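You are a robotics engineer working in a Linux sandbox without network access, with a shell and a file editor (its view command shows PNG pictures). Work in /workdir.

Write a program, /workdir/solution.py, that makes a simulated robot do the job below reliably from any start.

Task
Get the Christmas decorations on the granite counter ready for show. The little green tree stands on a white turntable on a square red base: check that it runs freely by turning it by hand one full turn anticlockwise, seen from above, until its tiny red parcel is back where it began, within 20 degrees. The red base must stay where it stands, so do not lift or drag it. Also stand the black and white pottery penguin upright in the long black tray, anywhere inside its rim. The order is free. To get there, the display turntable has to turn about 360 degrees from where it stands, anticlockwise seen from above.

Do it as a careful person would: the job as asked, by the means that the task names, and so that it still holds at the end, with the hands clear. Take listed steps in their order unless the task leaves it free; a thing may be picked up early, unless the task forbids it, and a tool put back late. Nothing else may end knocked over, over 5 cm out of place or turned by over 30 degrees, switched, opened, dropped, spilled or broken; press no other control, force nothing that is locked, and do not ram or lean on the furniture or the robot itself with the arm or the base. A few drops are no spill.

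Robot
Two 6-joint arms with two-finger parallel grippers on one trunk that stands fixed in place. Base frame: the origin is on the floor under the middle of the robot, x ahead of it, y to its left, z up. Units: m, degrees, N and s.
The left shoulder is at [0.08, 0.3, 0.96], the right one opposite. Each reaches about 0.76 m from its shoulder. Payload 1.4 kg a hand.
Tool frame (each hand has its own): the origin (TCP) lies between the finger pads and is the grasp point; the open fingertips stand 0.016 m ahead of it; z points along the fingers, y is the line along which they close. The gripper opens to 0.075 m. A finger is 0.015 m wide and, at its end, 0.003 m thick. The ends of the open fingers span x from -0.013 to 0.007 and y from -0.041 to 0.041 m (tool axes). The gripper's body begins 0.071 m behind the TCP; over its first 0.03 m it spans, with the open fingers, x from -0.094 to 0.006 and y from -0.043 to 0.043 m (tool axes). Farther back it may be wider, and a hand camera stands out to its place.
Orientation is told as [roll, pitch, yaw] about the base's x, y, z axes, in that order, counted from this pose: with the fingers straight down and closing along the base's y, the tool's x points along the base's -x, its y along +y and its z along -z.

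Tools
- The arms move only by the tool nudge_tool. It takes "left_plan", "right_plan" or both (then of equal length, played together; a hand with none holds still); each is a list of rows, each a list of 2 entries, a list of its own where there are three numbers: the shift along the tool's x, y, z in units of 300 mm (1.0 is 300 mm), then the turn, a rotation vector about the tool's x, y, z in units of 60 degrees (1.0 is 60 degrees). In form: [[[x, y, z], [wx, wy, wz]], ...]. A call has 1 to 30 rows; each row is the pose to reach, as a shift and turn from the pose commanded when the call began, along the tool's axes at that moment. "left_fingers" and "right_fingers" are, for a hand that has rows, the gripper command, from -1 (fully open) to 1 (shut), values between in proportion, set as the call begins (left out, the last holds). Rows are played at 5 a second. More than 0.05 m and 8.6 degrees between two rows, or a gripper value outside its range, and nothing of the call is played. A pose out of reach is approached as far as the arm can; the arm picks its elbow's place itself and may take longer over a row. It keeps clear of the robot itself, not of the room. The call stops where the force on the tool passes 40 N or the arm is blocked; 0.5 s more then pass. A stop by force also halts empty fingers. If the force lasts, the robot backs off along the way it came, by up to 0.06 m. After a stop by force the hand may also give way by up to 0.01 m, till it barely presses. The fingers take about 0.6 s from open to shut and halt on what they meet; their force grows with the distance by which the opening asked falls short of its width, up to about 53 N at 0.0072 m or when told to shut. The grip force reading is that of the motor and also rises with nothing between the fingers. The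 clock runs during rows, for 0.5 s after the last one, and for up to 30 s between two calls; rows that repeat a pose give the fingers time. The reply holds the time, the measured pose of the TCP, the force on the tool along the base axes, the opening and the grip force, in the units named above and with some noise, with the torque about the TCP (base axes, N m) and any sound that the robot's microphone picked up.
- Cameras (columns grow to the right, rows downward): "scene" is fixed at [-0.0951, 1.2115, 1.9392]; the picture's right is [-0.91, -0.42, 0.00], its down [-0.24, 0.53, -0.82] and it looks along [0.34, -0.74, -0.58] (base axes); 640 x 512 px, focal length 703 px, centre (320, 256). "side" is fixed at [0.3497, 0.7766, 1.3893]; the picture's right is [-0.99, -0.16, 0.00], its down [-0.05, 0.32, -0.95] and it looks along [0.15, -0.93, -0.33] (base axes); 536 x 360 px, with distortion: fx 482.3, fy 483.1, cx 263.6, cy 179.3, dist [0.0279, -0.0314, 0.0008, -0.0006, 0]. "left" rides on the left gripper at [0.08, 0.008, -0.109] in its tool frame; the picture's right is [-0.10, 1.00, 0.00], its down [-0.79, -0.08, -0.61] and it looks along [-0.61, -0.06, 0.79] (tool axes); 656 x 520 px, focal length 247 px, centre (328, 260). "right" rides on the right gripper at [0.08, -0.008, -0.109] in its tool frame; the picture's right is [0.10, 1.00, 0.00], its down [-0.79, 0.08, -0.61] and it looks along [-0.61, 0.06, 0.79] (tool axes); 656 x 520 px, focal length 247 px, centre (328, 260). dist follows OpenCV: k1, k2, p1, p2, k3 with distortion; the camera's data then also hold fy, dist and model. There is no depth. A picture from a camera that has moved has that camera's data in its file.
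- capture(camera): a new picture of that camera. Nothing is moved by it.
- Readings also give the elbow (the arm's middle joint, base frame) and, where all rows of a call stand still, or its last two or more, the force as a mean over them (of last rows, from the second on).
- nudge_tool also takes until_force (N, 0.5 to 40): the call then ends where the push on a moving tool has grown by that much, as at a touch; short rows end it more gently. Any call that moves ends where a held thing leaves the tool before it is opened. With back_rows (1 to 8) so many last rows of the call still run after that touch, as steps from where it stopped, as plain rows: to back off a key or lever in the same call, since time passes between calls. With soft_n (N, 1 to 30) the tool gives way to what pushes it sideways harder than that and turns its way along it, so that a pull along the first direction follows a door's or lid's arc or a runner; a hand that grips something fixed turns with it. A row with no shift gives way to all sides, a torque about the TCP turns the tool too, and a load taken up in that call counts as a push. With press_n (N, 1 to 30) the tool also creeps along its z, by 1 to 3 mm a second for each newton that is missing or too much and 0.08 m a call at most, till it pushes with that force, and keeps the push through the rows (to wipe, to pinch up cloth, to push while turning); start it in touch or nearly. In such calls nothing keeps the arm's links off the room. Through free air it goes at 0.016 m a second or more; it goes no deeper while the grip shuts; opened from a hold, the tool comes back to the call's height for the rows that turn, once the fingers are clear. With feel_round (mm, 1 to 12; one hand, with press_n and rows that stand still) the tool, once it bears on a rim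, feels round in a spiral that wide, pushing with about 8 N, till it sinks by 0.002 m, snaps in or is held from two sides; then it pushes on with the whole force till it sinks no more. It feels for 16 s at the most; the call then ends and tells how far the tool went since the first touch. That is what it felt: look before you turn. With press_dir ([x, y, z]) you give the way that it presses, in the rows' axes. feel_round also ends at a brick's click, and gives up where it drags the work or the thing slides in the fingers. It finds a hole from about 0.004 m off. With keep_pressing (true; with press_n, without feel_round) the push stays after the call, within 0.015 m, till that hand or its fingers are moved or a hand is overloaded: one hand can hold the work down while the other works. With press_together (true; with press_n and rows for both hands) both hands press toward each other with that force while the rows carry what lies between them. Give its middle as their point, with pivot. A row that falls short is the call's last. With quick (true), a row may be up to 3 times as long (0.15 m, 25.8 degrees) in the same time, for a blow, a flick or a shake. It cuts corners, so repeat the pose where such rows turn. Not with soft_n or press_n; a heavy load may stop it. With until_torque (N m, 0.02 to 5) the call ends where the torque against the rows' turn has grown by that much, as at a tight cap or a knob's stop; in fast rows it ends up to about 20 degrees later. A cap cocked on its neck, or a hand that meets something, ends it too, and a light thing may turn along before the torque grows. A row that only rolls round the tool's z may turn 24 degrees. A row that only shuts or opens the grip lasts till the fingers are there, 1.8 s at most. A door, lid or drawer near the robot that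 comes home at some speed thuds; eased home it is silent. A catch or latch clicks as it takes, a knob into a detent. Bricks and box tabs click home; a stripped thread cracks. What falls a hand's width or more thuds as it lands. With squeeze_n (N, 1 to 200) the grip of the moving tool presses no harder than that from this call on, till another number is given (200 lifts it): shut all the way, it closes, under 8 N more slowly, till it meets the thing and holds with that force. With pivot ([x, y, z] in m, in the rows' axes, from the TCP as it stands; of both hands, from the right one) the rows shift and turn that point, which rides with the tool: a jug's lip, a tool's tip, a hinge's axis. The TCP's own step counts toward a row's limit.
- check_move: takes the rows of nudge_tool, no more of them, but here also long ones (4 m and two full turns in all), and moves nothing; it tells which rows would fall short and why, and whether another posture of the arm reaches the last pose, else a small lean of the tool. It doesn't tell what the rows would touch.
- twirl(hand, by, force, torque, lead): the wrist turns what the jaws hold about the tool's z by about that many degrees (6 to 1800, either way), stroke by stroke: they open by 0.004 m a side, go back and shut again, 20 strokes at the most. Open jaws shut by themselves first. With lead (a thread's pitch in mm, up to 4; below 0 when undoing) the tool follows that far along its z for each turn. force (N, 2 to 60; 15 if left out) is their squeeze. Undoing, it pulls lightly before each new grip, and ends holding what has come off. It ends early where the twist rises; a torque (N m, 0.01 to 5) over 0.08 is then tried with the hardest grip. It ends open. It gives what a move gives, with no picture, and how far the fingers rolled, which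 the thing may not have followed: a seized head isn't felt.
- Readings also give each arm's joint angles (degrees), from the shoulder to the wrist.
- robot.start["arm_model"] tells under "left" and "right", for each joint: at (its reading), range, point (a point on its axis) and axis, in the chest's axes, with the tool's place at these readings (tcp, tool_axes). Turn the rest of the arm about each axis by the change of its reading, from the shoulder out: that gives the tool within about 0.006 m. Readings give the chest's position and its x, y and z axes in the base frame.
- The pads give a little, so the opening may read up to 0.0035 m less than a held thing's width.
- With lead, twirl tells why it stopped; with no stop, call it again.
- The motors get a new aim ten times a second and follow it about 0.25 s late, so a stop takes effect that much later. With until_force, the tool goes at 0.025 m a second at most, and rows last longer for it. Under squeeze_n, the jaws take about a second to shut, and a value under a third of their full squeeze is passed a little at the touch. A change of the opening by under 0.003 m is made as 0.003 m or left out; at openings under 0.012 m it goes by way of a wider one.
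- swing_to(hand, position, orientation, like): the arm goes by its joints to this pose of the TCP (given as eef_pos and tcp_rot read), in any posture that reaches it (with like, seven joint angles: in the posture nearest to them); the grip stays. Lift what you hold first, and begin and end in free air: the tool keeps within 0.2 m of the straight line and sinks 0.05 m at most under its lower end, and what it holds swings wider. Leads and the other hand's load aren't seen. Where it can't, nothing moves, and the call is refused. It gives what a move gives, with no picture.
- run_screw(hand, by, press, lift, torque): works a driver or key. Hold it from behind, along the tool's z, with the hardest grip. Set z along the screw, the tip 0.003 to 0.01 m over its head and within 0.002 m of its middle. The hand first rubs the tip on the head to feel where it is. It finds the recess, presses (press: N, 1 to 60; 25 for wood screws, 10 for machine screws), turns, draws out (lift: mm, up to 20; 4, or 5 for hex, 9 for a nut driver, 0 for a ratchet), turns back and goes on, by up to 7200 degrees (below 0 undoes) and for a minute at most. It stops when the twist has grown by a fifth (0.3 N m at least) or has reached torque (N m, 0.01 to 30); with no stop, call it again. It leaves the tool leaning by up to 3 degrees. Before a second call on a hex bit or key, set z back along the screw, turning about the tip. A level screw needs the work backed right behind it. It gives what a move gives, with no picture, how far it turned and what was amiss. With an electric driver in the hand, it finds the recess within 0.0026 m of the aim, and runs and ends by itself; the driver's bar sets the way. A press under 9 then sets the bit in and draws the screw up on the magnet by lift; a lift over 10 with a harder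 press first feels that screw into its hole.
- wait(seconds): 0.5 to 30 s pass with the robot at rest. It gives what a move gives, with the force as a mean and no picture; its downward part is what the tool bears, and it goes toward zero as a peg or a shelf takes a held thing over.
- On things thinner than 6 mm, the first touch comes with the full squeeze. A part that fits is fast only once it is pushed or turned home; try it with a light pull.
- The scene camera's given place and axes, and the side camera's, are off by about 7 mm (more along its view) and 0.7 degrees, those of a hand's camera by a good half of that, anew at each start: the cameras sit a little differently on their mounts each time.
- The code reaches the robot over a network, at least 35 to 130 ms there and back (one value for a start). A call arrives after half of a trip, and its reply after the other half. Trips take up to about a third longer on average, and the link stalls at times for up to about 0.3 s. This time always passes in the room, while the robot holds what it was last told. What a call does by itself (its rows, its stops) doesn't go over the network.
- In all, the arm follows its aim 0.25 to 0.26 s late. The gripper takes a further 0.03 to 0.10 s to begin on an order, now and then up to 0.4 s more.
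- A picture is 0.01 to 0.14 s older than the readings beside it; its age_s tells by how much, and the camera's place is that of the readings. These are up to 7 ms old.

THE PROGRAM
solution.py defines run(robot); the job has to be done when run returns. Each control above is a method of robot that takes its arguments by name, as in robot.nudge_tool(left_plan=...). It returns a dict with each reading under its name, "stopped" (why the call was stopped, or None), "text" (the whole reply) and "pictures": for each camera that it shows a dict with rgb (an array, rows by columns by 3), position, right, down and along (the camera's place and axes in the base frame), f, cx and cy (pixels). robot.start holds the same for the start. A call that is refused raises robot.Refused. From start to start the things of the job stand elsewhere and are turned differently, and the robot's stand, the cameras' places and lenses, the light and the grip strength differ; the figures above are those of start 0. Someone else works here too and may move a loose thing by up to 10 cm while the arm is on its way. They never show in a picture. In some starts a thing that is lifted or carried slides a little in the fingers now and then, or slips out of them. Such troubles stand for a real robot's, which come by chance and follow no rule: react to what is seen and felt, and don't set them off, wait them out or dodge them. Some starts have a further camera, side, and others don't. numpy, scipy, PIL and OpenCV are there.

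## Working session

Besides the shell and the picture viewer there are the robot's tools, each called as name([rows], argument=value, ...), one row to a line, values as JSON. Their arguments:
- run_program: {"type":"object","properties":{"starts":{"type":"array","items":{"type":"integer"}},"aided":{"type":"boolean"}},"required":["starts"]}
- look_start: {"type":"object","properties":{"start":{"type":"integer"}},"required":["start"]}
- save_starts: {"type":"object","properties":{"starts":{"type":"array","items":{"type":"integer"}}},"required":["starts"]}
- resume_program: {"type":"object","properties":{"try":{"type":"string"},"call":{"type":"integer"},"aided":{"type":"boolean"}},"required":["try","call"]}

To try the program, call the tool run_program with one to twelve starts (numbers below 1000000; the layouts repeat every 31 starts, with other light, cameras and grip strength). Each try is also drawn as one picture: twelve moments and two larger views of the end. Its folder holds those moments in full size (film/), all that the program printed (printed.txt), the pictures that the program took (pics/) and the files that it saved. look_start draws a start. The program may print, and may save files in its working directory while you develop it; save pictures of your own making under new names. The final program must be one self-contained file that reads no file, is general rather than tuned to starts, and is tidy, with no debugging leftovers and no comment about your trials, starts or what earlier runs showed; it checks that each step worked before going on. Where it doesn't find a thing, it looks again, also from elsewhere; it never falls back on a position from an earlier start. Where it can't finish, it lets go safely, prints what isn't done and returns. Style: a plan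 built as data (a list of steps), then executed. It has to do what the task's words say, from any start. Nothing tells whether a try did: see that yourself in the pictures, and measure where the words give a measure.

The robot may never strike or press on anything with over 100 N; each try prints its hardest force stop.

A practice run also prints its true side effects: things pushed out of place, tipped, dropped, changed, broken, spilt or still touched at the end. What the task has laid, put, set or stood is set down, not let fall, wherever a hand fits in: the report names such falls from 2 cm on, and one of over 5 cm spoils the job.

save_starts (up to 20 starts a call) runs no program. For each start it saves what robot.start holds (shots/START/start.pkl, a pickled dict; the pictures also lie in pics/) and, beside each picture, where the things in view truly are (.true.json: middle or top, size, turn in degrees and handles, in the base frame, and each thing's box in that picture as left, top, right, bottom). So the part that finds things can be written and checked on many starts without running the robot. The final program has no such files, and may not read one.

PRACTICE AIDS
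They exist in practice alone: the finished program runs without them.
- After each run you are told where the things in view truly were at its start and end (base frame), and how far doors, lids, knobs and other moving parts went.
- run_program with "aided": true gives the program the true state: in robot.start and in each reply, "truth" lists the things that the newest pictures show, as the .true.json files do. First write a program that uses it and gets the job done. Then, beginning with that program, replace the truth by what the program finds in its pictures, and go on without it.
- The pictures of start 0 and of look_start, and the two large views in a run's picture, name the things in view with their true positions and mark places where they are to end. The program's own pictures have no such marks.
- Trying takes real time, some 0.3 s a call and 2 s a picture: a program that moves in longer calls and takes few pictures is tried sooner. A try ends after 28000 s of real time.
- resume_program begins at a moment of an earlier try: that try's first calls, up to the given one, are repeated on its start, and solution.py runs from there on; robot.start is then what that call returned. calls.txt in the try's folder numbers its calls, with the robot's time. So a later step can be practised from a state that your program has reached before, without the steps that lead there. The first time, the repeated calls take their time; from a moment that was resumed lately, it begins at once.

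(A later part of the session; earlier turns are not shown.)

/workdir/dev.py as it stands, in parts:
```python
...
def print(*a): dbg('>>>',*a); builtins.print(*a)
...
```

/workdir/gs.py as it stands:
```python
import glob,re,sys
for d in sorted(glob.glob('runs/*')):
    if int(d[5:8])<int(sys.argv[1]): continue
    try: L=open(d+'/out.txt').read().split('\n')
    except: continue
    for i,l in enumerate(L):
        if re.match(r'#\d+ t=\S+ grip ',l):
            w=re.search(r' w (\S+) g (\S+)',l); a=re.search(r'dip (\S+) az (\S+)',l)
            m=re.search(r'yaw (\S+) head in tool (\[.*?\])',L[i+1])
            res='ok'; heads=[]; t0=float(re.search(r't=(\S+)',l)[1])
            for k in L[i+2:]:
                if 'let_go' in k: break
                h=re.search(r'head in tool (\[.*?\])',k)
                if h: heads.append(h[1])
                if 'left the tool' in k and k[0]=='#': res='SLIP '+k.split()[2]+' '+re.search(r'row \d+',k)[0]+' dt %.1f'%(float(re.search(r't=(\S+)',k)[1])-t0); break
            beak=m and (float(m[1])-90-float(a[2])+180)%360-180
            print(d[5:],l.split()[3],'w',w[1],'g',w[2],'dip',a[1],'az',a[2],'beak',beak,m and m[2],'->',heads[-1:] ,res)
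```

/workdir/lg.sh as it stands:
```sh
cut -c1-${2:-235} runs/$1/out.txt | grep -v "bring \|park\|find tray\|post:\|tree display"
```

run_program(starts=[229,230,231,232,233,234,235,236,237,238,239,240], aided=true)

```text
start 229: the program ran to its end; ended at 84 s after 30 calls; force stops 0; side effects: none; picture: runs/040_start229/film.png
truly, at the start (base frame, m): display turntable middle [0.55, 0.09, 1.014], turned to 0.0 degrees (shut 0.0, open 360.0); pottery penguin middle [0.685, -0.123, 0.994], turned -77.0 degrees; black tray top [0.55, -0.224, 0.938], turned -90.0 degrees; long black tray middle [0.55, -0.224, 0.945], turned -90.0 degrees; turning display switch middle [0.545, 0.154, 0.958], slid to 0.0 (shut 0.0, open 0.01); turning tree display middle [0.55, 0.091, 0.959], turned -90.0 degrees; tall cookie tin middle [0.6, 0.336, 1.048], turned -90.0 degrees; left stocking holder middle [0.245, -0.69, 0.893], turned -90.0 degrees; cookie tin lid middle [0.6, 0.336, 1.155], turned -90.0 degrees; near cupboard right door middle [0.493, -0.27, 0.509], turned to 0.0 degrees (shut 0.0, open 88.0); near cupboard left door middle [0.493, 0.248, 0.509], turned to 0.0 degrees (shut 0.0, open 88.0)
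truly, at the end (base frame, m): display turntable middle [0.55, 0.09, 1.014], turned to 0.0 degrees (shut 0.0, open 360.0); pottery penguin middle [0.544, -0.154, 0.998], turned -77.0 degrees; black tray top [0.55, -0.224, 0.938], turned -90.0 degrees; long black tray middle [0.55, -0.224, 0.945], turned -90.0 degrees; turning display switch middle [0.545, 0.154, 0.958], slid to 0.0 (shut 0.0, open 0.01); turning tree display middle [0.55, 0.091, 0.959], turned -90.0 degrees; tall cookie tin middle [0.6, 0.336, 1.048], turned -90.0 degrees; cookie tin lid middle [0.6, 0.336, 1.155], turned -90.0 degrees; near cupboard left door middle [0.493, 0.248, 0.509], turned to 0.0 degrees (shut 0.0, open 88.0)
truly, parts that move: display turntable turns from 0 (shut) to 360 (open) degrees: 0 at the start, 0 to 0 on the way, 0 at the end; turning display switch slides from 0 (shut) to 10 (open) mm: 0 at the start, 0 to 0 on the way, 0 at the end; near cupboard right door turns from 0 (shut) to 88 (open) degrees: 0 at the start, 0 to 0 on the way, 0 at the end; near cupboard left door turns from 0 (shut) to 88 (open) degrees: 0 at the start, 0 to 0 on the way, 0 at the end
The penguin stands in the tray, 4 mm from its middle line.

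start 230: the program ran to its end; ended at 102 s after 34 calls; force stops 0; side effects: none; picture: runs/040_start230/film.png
truly, at the start (base frame, m): display turntable middle [0.6, 0.289, 1.014], turned to 0.0 degrees (shut 0.0, open 360.0); pottery penguin middle [0.721, 0.054, 0.994], turned -89.0 degrees; black tray top [0.588, -0.1, 0.938], turned 89.0 degrees; turning tree display middle [0.6, 0.29, 0.959], turned -90.0 degrees; turning display switch middle [0.595, 0.353, 0.958], slid to 0.0 (shut 0.0, open 0.01); left stocking holder middle [0.295, -0.54, 0.893], turned -90.0 degrees; stocking loop middle [0.26, -0.541, 0.844], turned -91.0 degrees; long black tray middle [0.588, -0.1, 0.945], turned 89.0 degrees; tall cookie tin middle [0.65, 0.535, 1.048], turned -90.0 degrees; left christmas stocking middle [0.262, -0.538, 0.558], its own corners [[0.299, -0.442, 0.457], [0.246, -0.58, 0.342], [0.217, -0.652, 0.735], [0.262, -0.538, 0.821]], 20% lying open; near cupboard left door middle [0.543, 0.398, 0.509], turned to 0.0 degrees (shut 0.0, open 88.0); cookie tin lid middle [0.65, 0.535, 1.155], turned -90.0 degrees; near cupboard right door middle [0.543, -0.12, 0.509], turned to 0.0 degrees (shut 0.0, open 88.0)
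truly, at the end (base frame, m): display turntable middle [0.6, 0.289, 1.014], turned to 0.0 degrees (shut 0.0, open 360.0); pottery penguin middle [0.587, 0.009, 0.998], turned -89.0 degrees; black tray top [0.588, -0.1, 0.938], turned 89.0 degrees; turning tree display middle [0.6, 0.29, 0.959], turned -90.0 degrees; turning display switch middle [0.595, 0.353, 0.958], slid to 0.0 (shut 0.0, open 0.01); long black tray middle [0.588, -0.1, 0.945], turned 89.0 degrees; left stocking holder middle [0.295, -0.54, 0.893], turned -90.0 degrees; stocking loop middle [0.26, -0.541, 0.844], turned -91.0 degrees; tall cookie tin middle [0.65, 0.535, 1.048], turned -90.0 degrees
truly, parts that move: display turntable turns from 0 (shut) to 360 (open) degrees: 0 at the start, 0 to 0 on the way, 0 at the end; turning display switch slides from 0 (shut) to 10 (open) mm: 0 at the start, 0 to 0 on the way, 0 at the end; near cupboard left door turns from 0 (shut) to 88 (open) degrees: 0 at the start, 0 to 0 on the way, 0 at the end; near cupboard right door turns from 0 (shut) to 88 (open) degrees: 0 at the start, 0 to 0 on the way, 0 at the end
The penguin stands in the tray, 3 mm from its middle line.

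start 231: the program ran to its end; ended at 157 s after 45 calls; force stops 0; side effects: none; picture: runs/040_start231/film.png
truly, at the start (base frame, m): display turntable middle [0.55, 0.327, 1.014], turned to 0.0 degrees (shut 0.0, open 360.0); pottery penguin middle [0.686, 0.021, 0.994], turned 72.0 degrees; black tray top [0.541, 0.051, 0.938], turned 94.0 degrees; left stocking holder middle [0.245, -0.49, 0.893], turned -90.0 degrees; turning tree display middle [0.55, 0.328, 0.959], turned -90.0 degrees; stocking loop middle [0.21, -0.491, 0.844], turned -91.0 degrees; turning display switch middle [0.545, 0.391, 0.958], slid to 0.0 (shut 0.0, open 0.01); long black tray middle [0.541, 0.051, 0.945], turned 94.0 degrees; left christmas stocking middle [0.212, -0.488, 0.558], its own corners [[0.249, -0.392, 0.457], [0.196, -0.53, 0.342], [0.167, -0.602, 0.735], [0.212, -0.488, 0.821]], 20% lying open; tall cookie tin middle [0.6, 0.573, 1.048], turned -90.0 degrees
truly, at the end (base frame, m): display turntable middle [0.55, 0.327, 1.014], turned to 0.0 degrees (shut 0.0, open 360.0); pottery penguin middle [0.546, 0.113, 0.998], turned 81.0 degrees; black tray top [0.54, 0.051, 0.938], turned 95.0 degrees; turning tree display middle [0.55, 0.328, 0.959], turned -90.0 degrees; turning display switch middle [0.545, 0.391, 0.958], slid to 0.0 (shut 0.0, open 0.01); left stocking holder middle [0.245, -0.49, 0.893], turned -90.0 degrees; long black tray middle [0.54, 0.051, 0.945], turned 95.0 degrees; stocking loop middle [0.21, -0.491, 0.844], turned -91.0 degrees; tall cookie tin middle [0.6, 0.573, 1.048], turned -90.0 degrees; cookie tin lid middle [0.6, 0.573, 1.155], turned -90.0 degrees
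truly, parts that move: display turntable turns from 0 (shut) to 360 (open) degrees: 0 at the start, 0 to 0 on the way, 0 at the end; turning display switch slides from 0 (shut) to 10 (open) mm: 0 at the start, 0 to 0 on the way, 0 at the end
Approach: the penguin is no longer where it stood.
The penguin stands in the tray, 7 mm from its middle line.

start 232: the program ran to its end; ended at 94 s after 31 calls; force stops 0; side effects: none; picture: runs/040_start232/film.png
truly, at the start (base frame, m): display turntable middle [0.55, 0.321, 1.014], turned to 0.0 degrees (shut 0.0, open 360.0); pottery penguin middle [0.678, -0.039, 0.994], turned -47.0 degrees; black tray top [0.55, 0.007, 0.938], turned -90.0 degrees; left stocking holder middle [0.245, -0.54, 0.893], turned -90.0 degrees; turning tree display middle [0.55, 0.322, 0.959], turned -90.0 degrees; turning display switch middle [0.545, 0.385, 0.958], slid to 0.0 (shut 0.0, open 0.01); stocking loop middle [0.21, -0.541, 0.844], turned -91.0 degrees; long black tray middle [0.55, 0.007, 0.945], turned -90.0 degrees; left christmas stocking middle [0.212, -0.538, 0.558], its own corners [[0.249, -0.442, 0.457], [0.196, -0.58, 0.342], [0.167, -0.652, 0.735], [0.212, -0.538, 0.821]], 20% lying open; tall cookie tin middle [0.6, 0.567, 1.048], turned -90.0 degrees; near cupboard left door middle [0.493, 0.398, 0.509], turned to 0.0 degrees (shut 0.0, open 88.0)
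truly, at the end (base frame, m): display turntable middle [0.55, 0.321, 1.014], turned to 0.0 degrees (shut 0.0, open 360.0); pottery penguin middle [0.559, -0.049, 0.998], turned -48.0 degrees; black tray top [0.55, 0.007, 0.938], turned -90.0 degrees; turning tree display middle [0.55, 0.322, 0.959], turned -90.0 degrees; turning display switch middle [0.545, 0.385, 0.958], slid to 0.0 (shut 0.0, open 0.01); long black tray middle [0.55, 0.007, 0.945], turned -90.0 degrees; left stocking holder middle [0.245, -0.54, 0.893], turned -90.0 degrees; stocking loop middle [0.21, -0.541, 0.844], turned -91.0 degrees; tall cookie tin middle [0.6, 0.567, 1.048], turned -90.0 degrees; near cupboard left door middle [0.493, 0.398, 0.509], turned to 0.0 degrees (shut 0.0, open 88.0)
truly, parts that move: display turntable turns from 0 (shut) to 360 (open) degrees: 0 at the start, 0 to 0 on the way, 0 at the end; turning display switch slides from 0 (shut) to 10 (open) mm: 0 at the start, 0 to 0 on the way, 0 at the end; near cupboard left door turns from 0 (shut) to 88 (open) degrees: 0 at the start, 0 to 0 on the way, 0 at the end
The penguin stands in the tray, 21 mm from its middle line.

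start 233: the program ran to its end; ended at 90 s after 32 calls; force stops 0; side effects: none; picture: runs/040_start233/film.png
truly, at the start (base frame, m): display turntable middle [0.55, 0.271, 1.014], turned to 0.0 degrees (shut 0.0, open 360.0); pottery penguin middle [0.668, 0.09, 0.994], turned -9.0 degrees; black tray top [0.55, -0.043, 0.938], turned -90.0 degrees; left stocking holder middle [0.245, -0.54, 0.893], turned -90.0 degrees; turning display switch middle [0.545, 0.335, 0.958], slid to 0.0 (shut 0.0, open 0.01); turning tree display middle [0.55, 0.272, 0.959], turned -90.0 degrees; stocking loop middle [0.21, -0.541, 0.844], turned -91.0 degrees; long black tray middle [0.55, -0.043, 0.945], turned -90.0 degrees; tall cookie tin middle [0.6, 0.517, 1.048], turned -90.0 degrees; left christmas stocking middle [0.212, -0.538, 0.558], its own corners [[0.249, -0.442, 0.457], [0.196, -0.58, 0.342], [0.167, -0.652, 0.735], [0.212, -0.538, 0.821]], 20% lying open; near cupboard left door middle [0.493, 0.398, 0.509], turned to 0.0 degrees (shut 0.0, open 88.0)
truly, at the end (base frame, m): display turntable middle [0.55, 0.271, 1.014], turned to 0.0 degrees (shut 0.0, open 360.0); pottery penguin middle [0.558, 0.066, 0.998], turned -10.0 degrees; black tray top [0.55, -0.043, 0.938], turned -90.0 degrees; turning tree display middle [0.55, 0.272, 0.959], turned -90.0 degrees; turning display switch middle [0.545, 0.335, 0.958], slid to 0.0 (shut 0.0, open 0.01); long black tray middle [0.55, -0.043, 0.945], turned -90.0 degrees; left stocking holder middle [0.245, -0.54, 0.893], turned -90.0 degrees; stocking loop middle [0.21, -0.541, 0.844], turned -91.0 degrees; tall cookie tin middle [0.6, 0.517, 1.048], turned -90.0 degrees; cookie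 tin lid middle [0.6, 0.517, 1.155], turned -90.0 degrees
truly, parts that move: display turntable turns from 0 (shut) to 360 (open) degrees: 0 at the start, 0 to 0 on the way, 0 at the end; turning display switch slides from 0 (shut) to 10 (open) mm: 0 at the start, 0 to 0 on the way, 0 at the end; near cupboard left door turns from 0 (shut) to 88 (open) degrees: 0 at the start, 0 to 0 on the way, 0 at the end
The penguin stands in the tray, 7 mm from its middle line.

start 234: the program ran to its end; ended at 190 s after 69 calls; force stops 0; side effects: penguin figurine tipped; picture: runs/040_start234/film.png
truly, at the start (base frame, m): display turntable middle [0.55, 0.177, 1.014], turned to 0.0 degrees (shut 0.0, open 360.0); pottery penguin middle [0.648, -0.118, 0.994], turned -120.0 degrees; black tray top [0.55, -0.137, 0.938], turned -90.0 degrees; turning display switch middle [0.545, 0.241, 0.958], slid to 0.0 (shut 0.0, open 0.01); turning tree display middle [0.55, 0.178, 0.959], turned -90.0 degrees; long black tray middle [0.55, -0.137, 0.945], turned -90.0 degrees; large pine cone middle [0.395, -0.585, 1.011], turned -90.0 degrees; tall cookie tin middle [0.6, 0.423, 1.048], turned -90.0 degrees; left christmas stocking middle [0.212, -0.538, 0.558], its own corners [[0.249, -0.442, 0.457], [0.196, -0.58, 0.342], [0.167, -0.652, 0.735], [0.212, -0.538, 0.821]], 20% lying open; cookie tin lid middle [0.6, 0.423, 1.155], turned -90.0 degrees; near cupboard left door middle [0.493, 0.398, 0.509], turned to 0.0 degrees (shut 0.0, open 88.0)
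truly, at the end (base frame, m): display turntable middle [0.55, 0.177, 1.014], turned to 0.0 degrees (shut 0.0, open 360.0); pottery penguin middle [0.585, -0.109, 0.977], turned -88.0 degrees; black tray top [0.55, -0.137, 0.938], turned -90.0 degrees; turning display switch middle [0.545, 0.241, 0.958], slid to 0.0 (shut 0.0, open 0.01); long black tray middle [0.55, -0.137, 0.945], turned -90.0 degrees; turning tree display middle [0.55, 0.178, 0.959], turned -90.0 degrees; tall cookie tin middle [0.6, 0.423, 1.048], turned -90.0 degrees; cookie tin lid middle [0.6, 0.423, 1.155], turned -90.0 degrees; large pine cone middle [0.395, -0.585, 1.011], turned -90.0 degrees
truly, parts that move: display turntable turns from 0 (shut) to 360 (open) degrees: 0 at the start, 0 to 0 on the way, 0 at the end; turning display switch slides from 0 (shut) to 10 (open) mm: 0 at the start, 0 to 0 on the way, 0 at the end; near cupboard left door turns from 0 (shut) to 88 (open) degrees: 0 at the start, 0 to 0 on the way, 0 at the end
Carry: the right arm fell short (stopped in row 14 (right hand): the held thing left the tool; the commanded pose is now the measured one).
Survey: can't find the penguin and the tray.
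Survey: can't find the penguin and the tray.
Survey: can't find the penguin and the tray.
Not done: stand the penguin in the tray.

start 235: the program ran to its end; ended at 85 s after 29 calls; force stops 0; side effects: none; picture: runs/040_start235/film.png
truly, at the start (base frame, m): display turntable middle [0.55, 0.276, 1.014], turned to 0.0 degrees (shut 0.0, open 360.0); pottery penguin middle [0.68, -0.033, 0.994], turned 149.0 degrees; black tray top [0.55, -0.038, 0.938], turned -90.0 degrees; left stocking holder middle [0.245, -0.54, 0.893], turned -90.0 degrees; turning display switch middle [0.545, 0.34, 0.958], slid to 0.0 (shut 0.0, open 0.01); turning tree display middle [0.55, 0.277, 0.959], turned -90.0 degrees; stocking loop middle [0.21, -0.541, 0.844], turned -91.0 degrees; long black tray middle [0.55, -0.038, 0.945], turned -90.0 degrees; left christmas stocking middle [0.212, -0.538, 0.558], its own corners [[0.249, -0.442, 0.457], [0.196, -0.58, 0.342], [0.167, -0.652, 0.735], [0.212, -0.538, 0.821]], 20% lying open; tall cookie tin middle [0.6, 0.522, 1.048], turned -90.0 degrees; near cupboard left door middle [0.493, 0.398, 0.509], turned to 0.0 degrees (shut 0.0, open 88.0)
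truly, at the end (base frame, m): display turntable middle [0.55, 0.276, 1.014], turned to 0.0 degrees (shut 0.0, open 360.0); pottery penguin middle [0.561, -0.03, 0.998], turned 143.0 degrees; black tray top [0.55, -0.038, 0.938], turned -90.0 degrees; turning display switch middle [0.545, 0.34, 0.958], slid to 0.0 (shut 0.0, open 0.01); turning tree display middle [0.55, 0.277, 0.959], turned -90.0 degrees; long black tray middle [0.55, -0.038, 0.945], turned -90.0 degrees; left stocking holder middle [0.245, -0.54, 0.893], turned -90.0 degrees; stocking loop middle [0.21, -0.541, 0.844], turned -91.0 degrees; tall cookie tin middle [0.6, 0.522, 1.048], turned -90.0 degrees; near cupboard left door middle [0.493, 0.398, 0.509], turned to 0.0 degrees (shut 0.0, open 88.0)
truly, parts that move: display turntable turns from 0 (shut) to 360 (open) degrees: 0 at the start, 0 to 0 on the way, 0 at the end; turning display switch slides from 0 (shut) to 10 (open) mm: 0 at the start, 0 to 0 on the way, 0 at the end; near cupboard left door turns from 0 (shut) to 88 (open) degrees: 0 at the start, 0 to 0 on the way, 0 at the end
The penguin stands in the tray, 4 mm from its middle line.

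start 236: the program ran to its end; ended at 127 s after 40 calls; force stops 0; side effects: none; picture: runs/040_start236/film.png
truly, at the start (base frame, m): display turntable middle [0.55, 0.214, 1.014], turned to 0.0 degrees (shut 0.0, open 360.0); pottery penguin middle [0.677, -0.034, 0.994], turned -122.0 degrees; black tray top [0.55, -0.1, 0.938], turned -90.0 degrees; turning display switch middle [0.545, 0.278, 0.958], slid to 0.0 (shut 0.0, open 0.01); turning tree display middle [0.55, 0.215, 0.959], turned -90.0 degrees; long black tray middle [0.55, -0.1, 0.945], turned -90.0 degrees; tall cookie tin middle [0.6, 0.46, 1.048], turned -90.0 degrees; near cupboard left door middle [0.493, 0.348, 0.509], turned to 0.0 degrees (shut 0.0, open 88.0); left christmas stocking middle [0.212, -0.588, 0.558], its own corners [[0.249, -0.492, 0.457], [0.196, -0.63, 0.342], [0.167, -0.702, 0.735], [0.212, -0.588, 0.821]], 20% lying open; cookie tin lid middle [0.6, 0.46, 1.155], turned -90.0 degrees; near cupboard right door middle [0.493, -0.17, 0.509], turned to 0.0 degrees (shut 0.0, open 88.0)
truly, at the end (base frame, m): display turntable middle [0.55, 0.214, 1.014], turned to 0.0 degrees (shut 0.0, open 360.0); pottery penguin middle [0.557, -0.09, 0.998], turned -130.0 degrees; black tray top [0.55, -0.1, 0.938], turned -90.0 degrees; turning display switch middle [0.545, 0.278, 0.958], slid to 0.0 (shut 0.0, open 0.01); turning tree display middle [0.55, 0.215, 0.959], turned -90.0 degrees; long black tray middle [0.55, -0.1, 0.945], turned -90.0 degrees; tall cookie tin middle [0.6, 0.46, 1.048], turned -90.0 degrees; near cupboard left door middle [0.493, 0.348, 0.509], turned to 0.0 degrees (shut 0.0, open 88.0); cookie tin lid middle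 [0.6, 0.46, 1.155], turned -90.0 degrees
truly, parts that move: display turntable turns from 0 (shut) to 360 (open) degrees: 0 at the start, 0 to 0 on the way, 0 at the end; turning display switch slides from 0 (shut) to 10 (open) mm: 0 at the start, 0 to 0 on the way, 0 at the end; near cupboard left door turns from 0 (shut) to 88 (open) degrees: 0 at the start, 0 to 0 on the way, 0 at the end; near cupboard right door turns from 0 (shut) to 88 (open) degrees: 0 at the start, 0 to 0 on the way, 0 at the end
Approach: the penguin is no longer where it stood.
The penguin stands in the tray, 7 mm from its middle line.

start 237: the program ran to its end; ended at 81 s after 29 calls; force stops 0; side effects: none; picture: runs/040_start237/film.png
truly, at the start (base frame, m): display turntable middle [0.55, 0.104, 1.014], turned to 0.0 degrees (shut 0.0, open 360.0); pottery penguin middle [0.689, -0.13, 0.994], turned 46.0 degrees; black tray top [0.55, -0.21, 0.938], turned -90.0 degrees; long black tray middle [0.55, -0.21, 0.945], turned -90.0 degrees; turning display switch middle [0.545, 0.168, 0.958], slid to 0.0 (shut 0.0, open 0.01); turning tree display middle [0.55, 0.105, 0.959], turned -90.0 degrees; tall cookie tin middle [0.6, 0.35, 1.048], turned -90.0 degrees; cookie tin lid middle [0.6, 0.35, 1.155], turned -90.0 degrees; near cupboard right door middle [0.493, -0.27, 0.509], turned to 0.0 degrees (shut 0.0, open 88.0); near cupboard left door middle [0.493, 0.248, 0.509], turned to 0.0 degrees (shut 0.0, open 88.0)
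truly, at the end (base frame, m): display turntable middle [0.55, 0.104, 1.014], turned to 0.0 degrees (shut 0.0, open 360.0); pottery penguin middle [0.559, -0.157, 0.998], turned 54.0 degrees; black tray top [0.55, -0.21, 0.938], turned -90.0 degrees; long black tray middle [0.55, -0.21, 0.945], turned -90.0 degrees; turning display switch middle [0.545, 0.168, 0.958], slid to 0.0 (shut 0.0, open 0.01); turning tree display middle [0.55, 0.105, 0.959], turned -90.0 degrees; tall cookie tin middle [0.6, 0.35, 1.048], turned -90.0 degrees; cookie tin lid middle [0.6, 0.35, 1.155], turned -90.0 degrees; near cupboard left door middle [0.493, 0.248, 0.509], turned to 0.0 degrees (shut 0.0, open 88.0)
truly, parts that move: display turntable turns from 0 (shut) to 360 (open) degrees: 0 at the start, 0 to 0 on the way, 0 at the end; turning display switch slides from 0 (shut) to 10 (open) mm: 0 at the start, 0 to 0 on the way, 0 at the end; near cupboard right door turns from 0 (shut) to 88 (open) degrees: 0 at the start, 0 to 0 on the way, 0 at the end; near cupboard left door turns from 0 (shut) to 88 (open) degrees: 0 at the start, 0 to 0 on the way, 0 at the end
The penguin stands in the tray, 5 mm from its middle line.

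start 238: the program ran to its end; ended at 85 s after 29 calls; force stops 0; side effects: none; picture: runs/040_start238/film.png
truly, at the start (base frame, m): display turntable middle [0.6, 0.153, 1.014], turned to 0.0 degrees (shut 0.0, open 360.0); pottery penguin middle [0.729, -0.127, 0.994], turned 21.0 degrees; black tray top [0.6, -0.161, 0.938], turned -90.0 degrees; turning display switch middle [0.595, 0.217, 0.958], slid to 0.0 (shut 0.0, open 0.01); long black tray middle [0.6, -0.161, 0.945], turned -90.0 degrees; turning tree display middle [0.6, 0.154, 0.959], turned -90.0 degrees; tall cookie tin middle [0.65, 0.399, 1.048], turned -90.0 degrees; cookie tin lid middle [0.65, 0.399, 1.155], turned -90.0 degrees; near cupboard left door middle [0.543, 0.298, 0.509], turned to 0.0 degrees (shut 0.0, open 88.0); near cupboard right door middle [0.543, -0.22, 0.509], turned to 0.0 degrees (shut 0.0, open 88.0)
truly, at the end (base frame, m): display turntable middle [0.6, 0.153, 1.014], turned to 0.0 degrees (shut 0.0, open 360.0); pottery penguin middle [0.612, -0.127, 0.998], turned 23.0 degrees; black tray top [0.6, -0.161, 0.938], turned -90.0 degrees; turning display switch middle [0.595, 0.217, 0.958], slid to 0.0 (shut 0.0, open 0.01); turning tree display middle [0.6, 0.154, 0.959], turned -90.0 degrees; long black tray middle [0.6, -0.161, 0.945], turned -90.0 degrees; tall cookie tin middle [0.65, 0.399, 1.048], turned -90.0 degrees; cookie tin lid middle [0.65, 0.399, 1.155], turned -90.0 degrees; near cupboard left door middle [0.543, 0.298, 0.509], turned to 0.0 degrees (shut 0.0, open 88.0)
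truly, parts that move: display turntable turns from 0 (shut) to 360 (open) degrees: 0 at the start, 0 to 0 on the way, 0 at the end; turning display switch slides from 0 (shut) to 10 (open) mm: 0 at the start, 0 to 0 on the way, 0 at the end; near cupboard left door turns from 0 (shut) to 88 (open) degrees: 0 at the start, 0 to 0 on the way, 0 at the end; near cupboard right door turns from 0 (shut) to 88 (open) degrees: 0 at the start, 0 to 0 on the way, 0 at the end
The penguin stands in the tray, 9 mm from its middle line.

start 239: the program ran to its end; ended at 145 s after 43 calls; force stops 0; side effects: none; picture: runs/040_start239/film.png
truly, at the start (base frame, m): display turntable middle [0.55, 0.257, 1.014], turned to 0.0 degrees (shut 0.0, open 360.0); pottery penguin middle [0.668, -0.05, 0.994], turned -100.0 degrees; black tray top [0.55, -0.057, 0.938], turned -90.0 degrees; turning display switch middle [0.545, 0.321, 0.958], slid to 0.0 (shut 0.0, open 0.01); turning tree display middle [0.55, 0.258, 0.959], turned -90.0 degrees; long black tray middle [0.55, -0.057, 0.945], turned -90.0 degrees; tall cookie tin middle [0.6, 0.503, 1.048], turned -90.0 degrees; left christmas stocking middle [0.212, -0.538, 0.558], its own corners [[0.249, -0.442, 0.457], [0.196, -0.58, 0.342], [0.167, -0.652, 0.735], [0.212, -0.538, 0.821]], 20% lying open; near cupboard left door middle [0.493, 0.398, 0.509], turned to 0.0 degrees (shut 0.0, open 88.0)
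truly, at the end (base frame, m): display turntable middle [0.55, 0.257, 1.014], turned to 0.0 degrees (shut 0.0, open 360.0); pottery penguin middle [0.552, 0.049, 0.998], turned -93.0 degrees; black tray top [0.55, -0.057, 0.938], turned -90.0 degrees; turning tree display middle [0.55, 0.258, 0.959], turned -90.0 degrees; turning display switch middle [0.545, 0.321, 0.958], slid to 0.0 (shut 0.0, open 0.01); long black tray middle [0.55, -0.057, 0.945], turned -90.0 degrees; left stocking holder middle [0.245, -0.54, 0.893], turned -90.0 degrees; tall cookie tin middle [0.6, 0.503, 1.048], turned -90.0 degrees; cookie tin lid middle [0.6, 0.503, 1.155], turned -90.0 degrees
truly, parts that move: display turntable turns from 0 (shut) to 360 (open) degrees: 0 at the start, 0 to 0 on the way, 0 at the end; turning display switch slides from 0 (shut) to 10 (open) mm: 0 at the start, 0 to 0 on the way, 0 at the end; near cupboard left door turns from 0 (shut) to 88 (open) degrees: 0 at the start, 0 to 0 on the way, 0 at the end
Approach: the penguin is no longer where it stood.
The penguin stands in the tray, 5 mm from its middle line.

start 240: the program ran to its end; ended at 91 s after 30 calls; force stops 0; side effects: none; picture: runs/040_start240/film.png
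truly, at the start (base frame, m): display turntable middle [0.55, 0.122, 1.014], turned to 0.0 degrees (shut 0.0, open 360.0); pottery penguin middle [0.688, -0.072, 0.994], turned 92.0 degrees; black tray top [0.55, -0.192, 0.938], turned -90.0 degrees; long black tray middle [0.55, -0.192, 0.945], turned -90.0 degrees; turning display switch middle [0.545, 0.186, 0.958], slid to 0.0 (shut 0.0, open 0.01); turning tree display middle [0.55, 0.123, 0.959], turned -90.0 degrees; tall cookie tin middle [0.6, 0.368, 1.048], turned -90.0 degrees; left stocking holder middle [0.245, -0.69, 0.893], turned -90.0 degrees; cookie tin lid middle [0.6, 0.368, 1.155], turned -90.0 degrees; near cupboard right door middle [0.493, -0.27, 0.509], turned to 0.0 degrees (shut 0.0, open 88.0); near cupboard left door middle [0.493, 0.248, 0.509], turned to 0.0 degrees (shut 0.0, open 88.0)
truly, at the end (base frame, m): display turntable middle [0.55, 0.122, 1.014], turned to 0.0 degrees (shut 0.0, open 360.0); pottery penguin middle [0.554, -0.118, 0.998], turned 93.0 degrees; black tray top [0.55, -0.192, 0.938], turned -90.0 degrees; long black tray middle [0.55, -0.192, 0.945], turned -90.0 degrees; turning display switch middle [0.545, 0.186, 0.958], slid to 0.0 (shut 0.0, open 0.01); turning tree display middle [0.55, 0.123, 0.959], turned -90.0 degrees; tall cookie tin middle [0.6, 0.368, 1.048], turned -90.0 degrees; cookie tin lid middle [0.6, 0.368, 1.155], turned -90.0 degrees; near cupboard left door middle [0.493, 0.248, 0.509], turned to 0.0 degrees (shut 0.0, open 88.0)
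truly, parts that move: display turntable turns from 0 (shut) to 360 (open) degrees: 0 at the start, 0 to 0 on the way, 0 at the end; turning display switch slides from 0 (shut) to 10 (open) mm: 0 at the start, 0 to 0 on the way, 0 at the end; near cupboard right door turns from 0 (shut) to 88 (open) degrees: 0 at the start, 0 to 0 on the way, 0 at the end; near cupboard left door turns from 0 (shut) to 88 (open) degrees: 0 at the start, 0 to 0 on the way, 0 at the end
The penguin stands in the tray, 2 mm from its middle line.
```

```bash
cd /workdir && python gs.py 40; sh lg.sh 040_start234 230 | grep -A12 " grip " | head -30; sh lg.sh 035_start67 230 | grep -A14 " grip " | head -30; ls runs/040_start234/film runs/040_start234/pics; python - <<'E'
import cv2,glob,numpy as np
ims=[]
for r in('040_start234','035_start67','038_start228'):
    f=sorted(glob.glob(f'/workdir/runs/{r}/pics/*right.png')); print(r,f[-6:])
    ims.append(np.hstack([cv2.imread(x)[::-1,::-1] for x in f[-3:]]))
cv2.imwrite('/workdir/pics/p2.png',np.vstack(ims))
E
```

```text
040_start229 r w 0.0442 g 53.2 dip 23 az 13 beak -180.0 [-7.5  0.1  1.6] -> ['[-8.   0.6  2.4]'] ok
040_start230 l w 0.0405 g 44.6 dip 11 az 0 beak -178.0 [-1.1 -0.2 -1.7] -> ['[-0.5  0.1 -0. ]'] ok
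040_start231 l w 0.0407 g 45.0 dip 2 az -18 beak 7.0 [ 4.6 -1.  17.2] -> ['[ 3.3  0.1 18.2]'] ok
040_start232 r w 0.041 g 47.3 dip 19 az 5 beak -141.0 [-2.8  0.7  1. ] -> ['[-3.2  0.   4.2]'] ok
040_start233 l w 0.0528 g 59.8 dip 21 az -0 beak -102.0 [-6.2  5.8  1.9] -> ['[-4.   6.   0.4]'] ok
040_start234 r w 0.0444 g 51.4 dip 25 az 6 beak 144.0 [-7.2 -0.1  0.3] -> [] SLIP carry/bring_foot row 14 dt 7.6
040_start235 r w 0.0423 g 53.6 dip 23 az 1 beak 64.0 [-5.  -0.7  2.3] -> ['[-5.6  1.2  8.6]'] ok
040_start236 r w 0.0403 g 45.6 dip 21 az 1 beak 137.0 [-4.2  0.6 -2.9] -> ['[-3.4  0.7 -3. ]'] ok
040_start237 r w 0.0458 g 56.1 dip 21 az 12 beak -55.0 [-8.2  0.2 -4.6] -> ['[-3.7 -0.7  1.4]'] ok
040_start238 r w 0.0506 g 59.7 dip 16 az 0 beak -99.0 [-5.8  5.9 -3.4] -> ['[-5.5  5.6 -3.4]'] ok
040_start239 l w 0.0408 g 54.3 dip 18 az -24 beak -157.0 [-3.2  0.6  4.5] -> ['[-3.3 -0.3  6.9]'] ok
040_start240 r w 0.0406 g 49.7 dip 23 az 19 beak 156.0 [-4.3  0.7 -1.9] -> ['[-3.5  0.8 -2.3]'] ok
#14 t=47.3 grip r at [ 0.6527 -0.1216  1.0241] dip 25 az 6 lag [ 0.1  1.3 -7.2] [-0.3  0.7  0.1] F [2.5, 1.5, -0.6] w 0.0444 g 51.4 el 71.5 
    follow penguin: [ 0.6535 -0.1228  0.9298] tilt 2 q 0.83 l 0.12 yaw -120 head in tool [-7.2 -0.1  0.3] | true [0.648, -0.118, 0.995] -120.0 0
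#16 t=50.8 lift/bring_foot r at [ 0.6536 -0.1216  1.0589] dip 24 az 6 lag [ -4.5  -1.2 -28. ] [-1.4  3.9  0.1] F [-3.8, -1.5, -4.4] w 0.0444 g 51.3 el 63.5 
    follow penguin: NONE | true [0.648, -0.118, 1.029] -120.0 1
#18 t=54.9 carry/bring_foot r at [ 0.5556 -0.133   1.0836] dip 20 az 6 lag [ 2.6 -1.4 -3.6] [-0.5  0.8  0.2] F [0.4, -0.7, 0.0] w 0.0318 g 0.1 el 95.9 stopped in row 14 (right hand): the held thing left the tool; the commanded pos
>>> Carry: the right arm fell short (stopped in row 14 (right hand): the held thing left the tool; the commanded pose is now the measured one).
#19 t=56.9 withdraw/let_go r at [ 0.5556 -0.1329  1.0838] dip 20 az 6 lag [0.  0.1 0.2] [ 0.  -0.1  0. ] F [-1.3, -0.9, -0.2] w 0.0747 g 0.0 el 95.8 
#20 t=60.5 withdraw/let_go r at [ 0.494  -0.1395  1.1409] dip 20 az 6 lag [3.  1.4 1.8] [-0.1 -0.4  0.1] F [4.1, 0.4, 1.8] w 0.0747 g 0.1 el 95.6 
    find penguin: NONE | true [0.585, -0.109, 0.977] -88.0 81
    find penguin: NONE | true [0.585, -0.109, 0.977] -88.0 81
    find penguin: NONE | true [0.585, -0.109, 0.977] -88.0 81
    find penguin: NONE | true [0.585, -0.109, 0.977] -88.0 81
    find penguin: NONE | true [0.585, -0.109, 0.977] -88.0 81
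#63 t=172.7 grip l at [ 0.6843 -0.0078  1.0289] dip 17 az -43 lag [-0.5  2.   9.2] [ 0.  -0.7 -0. ] F [-2.1, 1.9, 1.1] w 0.0412 g 28.2 el 39.6 
    follow penguin: [ 0.682  -0.0118  0.9304] tilt 3 q 0.79 l 0.38 yaw -171 head in tool [-3.   0.   2.3] | true None None None
#65 t=176.6 lift/bring_foot l at [ 0.6796 -0.0043  1.0588] dip 18 az -43 lag [ -2.6   1.8 -27.8] [1.5 3.9 0.2] F [-5.2, 1.3, -3.7] w 0.0412 g 28.1 el 30.5 
    follow penguin: [ 0.6765 -0.008   0.9603] tilt 3 q 0.79 l 0.43 yaw -171 head in tool [-3.  -0.   2.3] | true None None None
#67 t=183.8 carry/bring_foot l at [0.6393 0.0142 1.0591] dip 18 az -43 lag [ -2.   -0.1 -36.2] [2.  5.2 0.3] F [8.1, -3.0, -0.6] w 0.0412 g 28.3 el 62.1 
#68 t=187.3 carry/bring_foot l at [0.6117 0.0245 1.0887] dip 13 az -43 lag [ 60.3 -27.9  -5.4] [0.4 0.9 0. ] F [0.3, -0.2, 0.2] w 0.0375 g 0.1 el 75.0 stopped in row 12 (left hand): the held thing left the tool; the commanded pose
>>> Carry: the left arm fell short (stopped in row 12 (left hand): the held thing left the tool; the commanded pose is now the measured one).
#69 t=189.3 withdraw/let_go l at [0.6116 0.0247 1.0887] dip 13 az -43 lag [-0.1  0.2  0. ] [0.  0.1 0. ] F [-2.7, 0.2, -1.9] w 0.0744 g 0.0 el 75.0 
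#70 t=193.4 withdraw/let_go l at [0.5666 0.0653 1.1464] dip 13 az -42 lag [ 2.  -1.3 -3.5] [-0.2  0.7  0.5] F [4.8, -2.5, 2.5] w 0.0744 g 0.0 el 80.3 
    find penguin: NONE | true None None None
    find penguin: NONE | true None None None
    find penguin: NONE | true None None None
    find penguin: NONE | true None None None
    find penguin: NONE | true None None None
    find penguin: NONE | true None None None
runs/040_start234/film:
00_0s.png
01_19s.png
02_37s.png
03_51s.png
04_65s.png
05_80s.png
06_93s.png
07_110s.png
08_130s.png
09_149s.png
10_169s.png
11_190s.png

runs/040_start234/pics:
000_left.json
000_left.png
000_right.json
000_right.png
000_scene.json
000_scene.png
000_side.json
000_side.png
004_right.json
004_right.png
007_right.json
007_right.png
010_right.json
010_right.png
013_right.json
013_right.png
015_right.json
015_right.png
018_right.json
018_right.png
020_right.json
020_right.png
023_right.json
023_right.png
033_right.json
033_right.png
035_right.json
035_right.png
038_right.json
038_right.png
044_left.json
044_left.png
046_left.json
046_left.png
049_left.json
049_left.png
054_right.json
054_right.png
057_right.json
057_right.png
059_right.json
059_right.png
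064_left.json
064_left.png
067_left.json
067_left.png
069_left.json
069_left.png
074_right.json
074_right.png
077_right.json
077_right.png
079_right.json
079_right.png
084_left.json
084_left.png
086_left.json
086_left.png
089_left.json
089_left.png
040_start234 ['/workdir/runs/040_start234/pics/054_right.png', '/workdir/runs/040_start234/pics/057_right.png', '/workdir/runs/040_start234/pics/059_right.png', '/workdir/runs/040_start234/pics/074_right.png', '/workdir/runs/040_start234/pics/077_right.png', '/workdir/runs/040_start234/pics/079_right.png']
035_start67 ['/workdir/runs/035_start67/pics/187_right.png', '/workdir/runs/035_start67/pics/189_right.png', '/workdir/runs/035_start67/pics/191_right.png', '/workdir/runs/035_start67/pics/205_right.png', '/workdir/runs/035_start67/pics/207_right.png', '/workdir/runs/035_start67/pics/209_right.png']
038_start228 ['/workdir/runs/038_start228/pics/186_right.png', '/workdir/runs/038_start228/pics/189_right.png', '/workdir/runs/038_start228/pics/191_right.png', '/workdir/runs/038_start228/pics/204_right.png', '/workdir/runs/038_start228/pics/206_right.png', '/workdir/runs/038_start228/pics/208_right.png']
```

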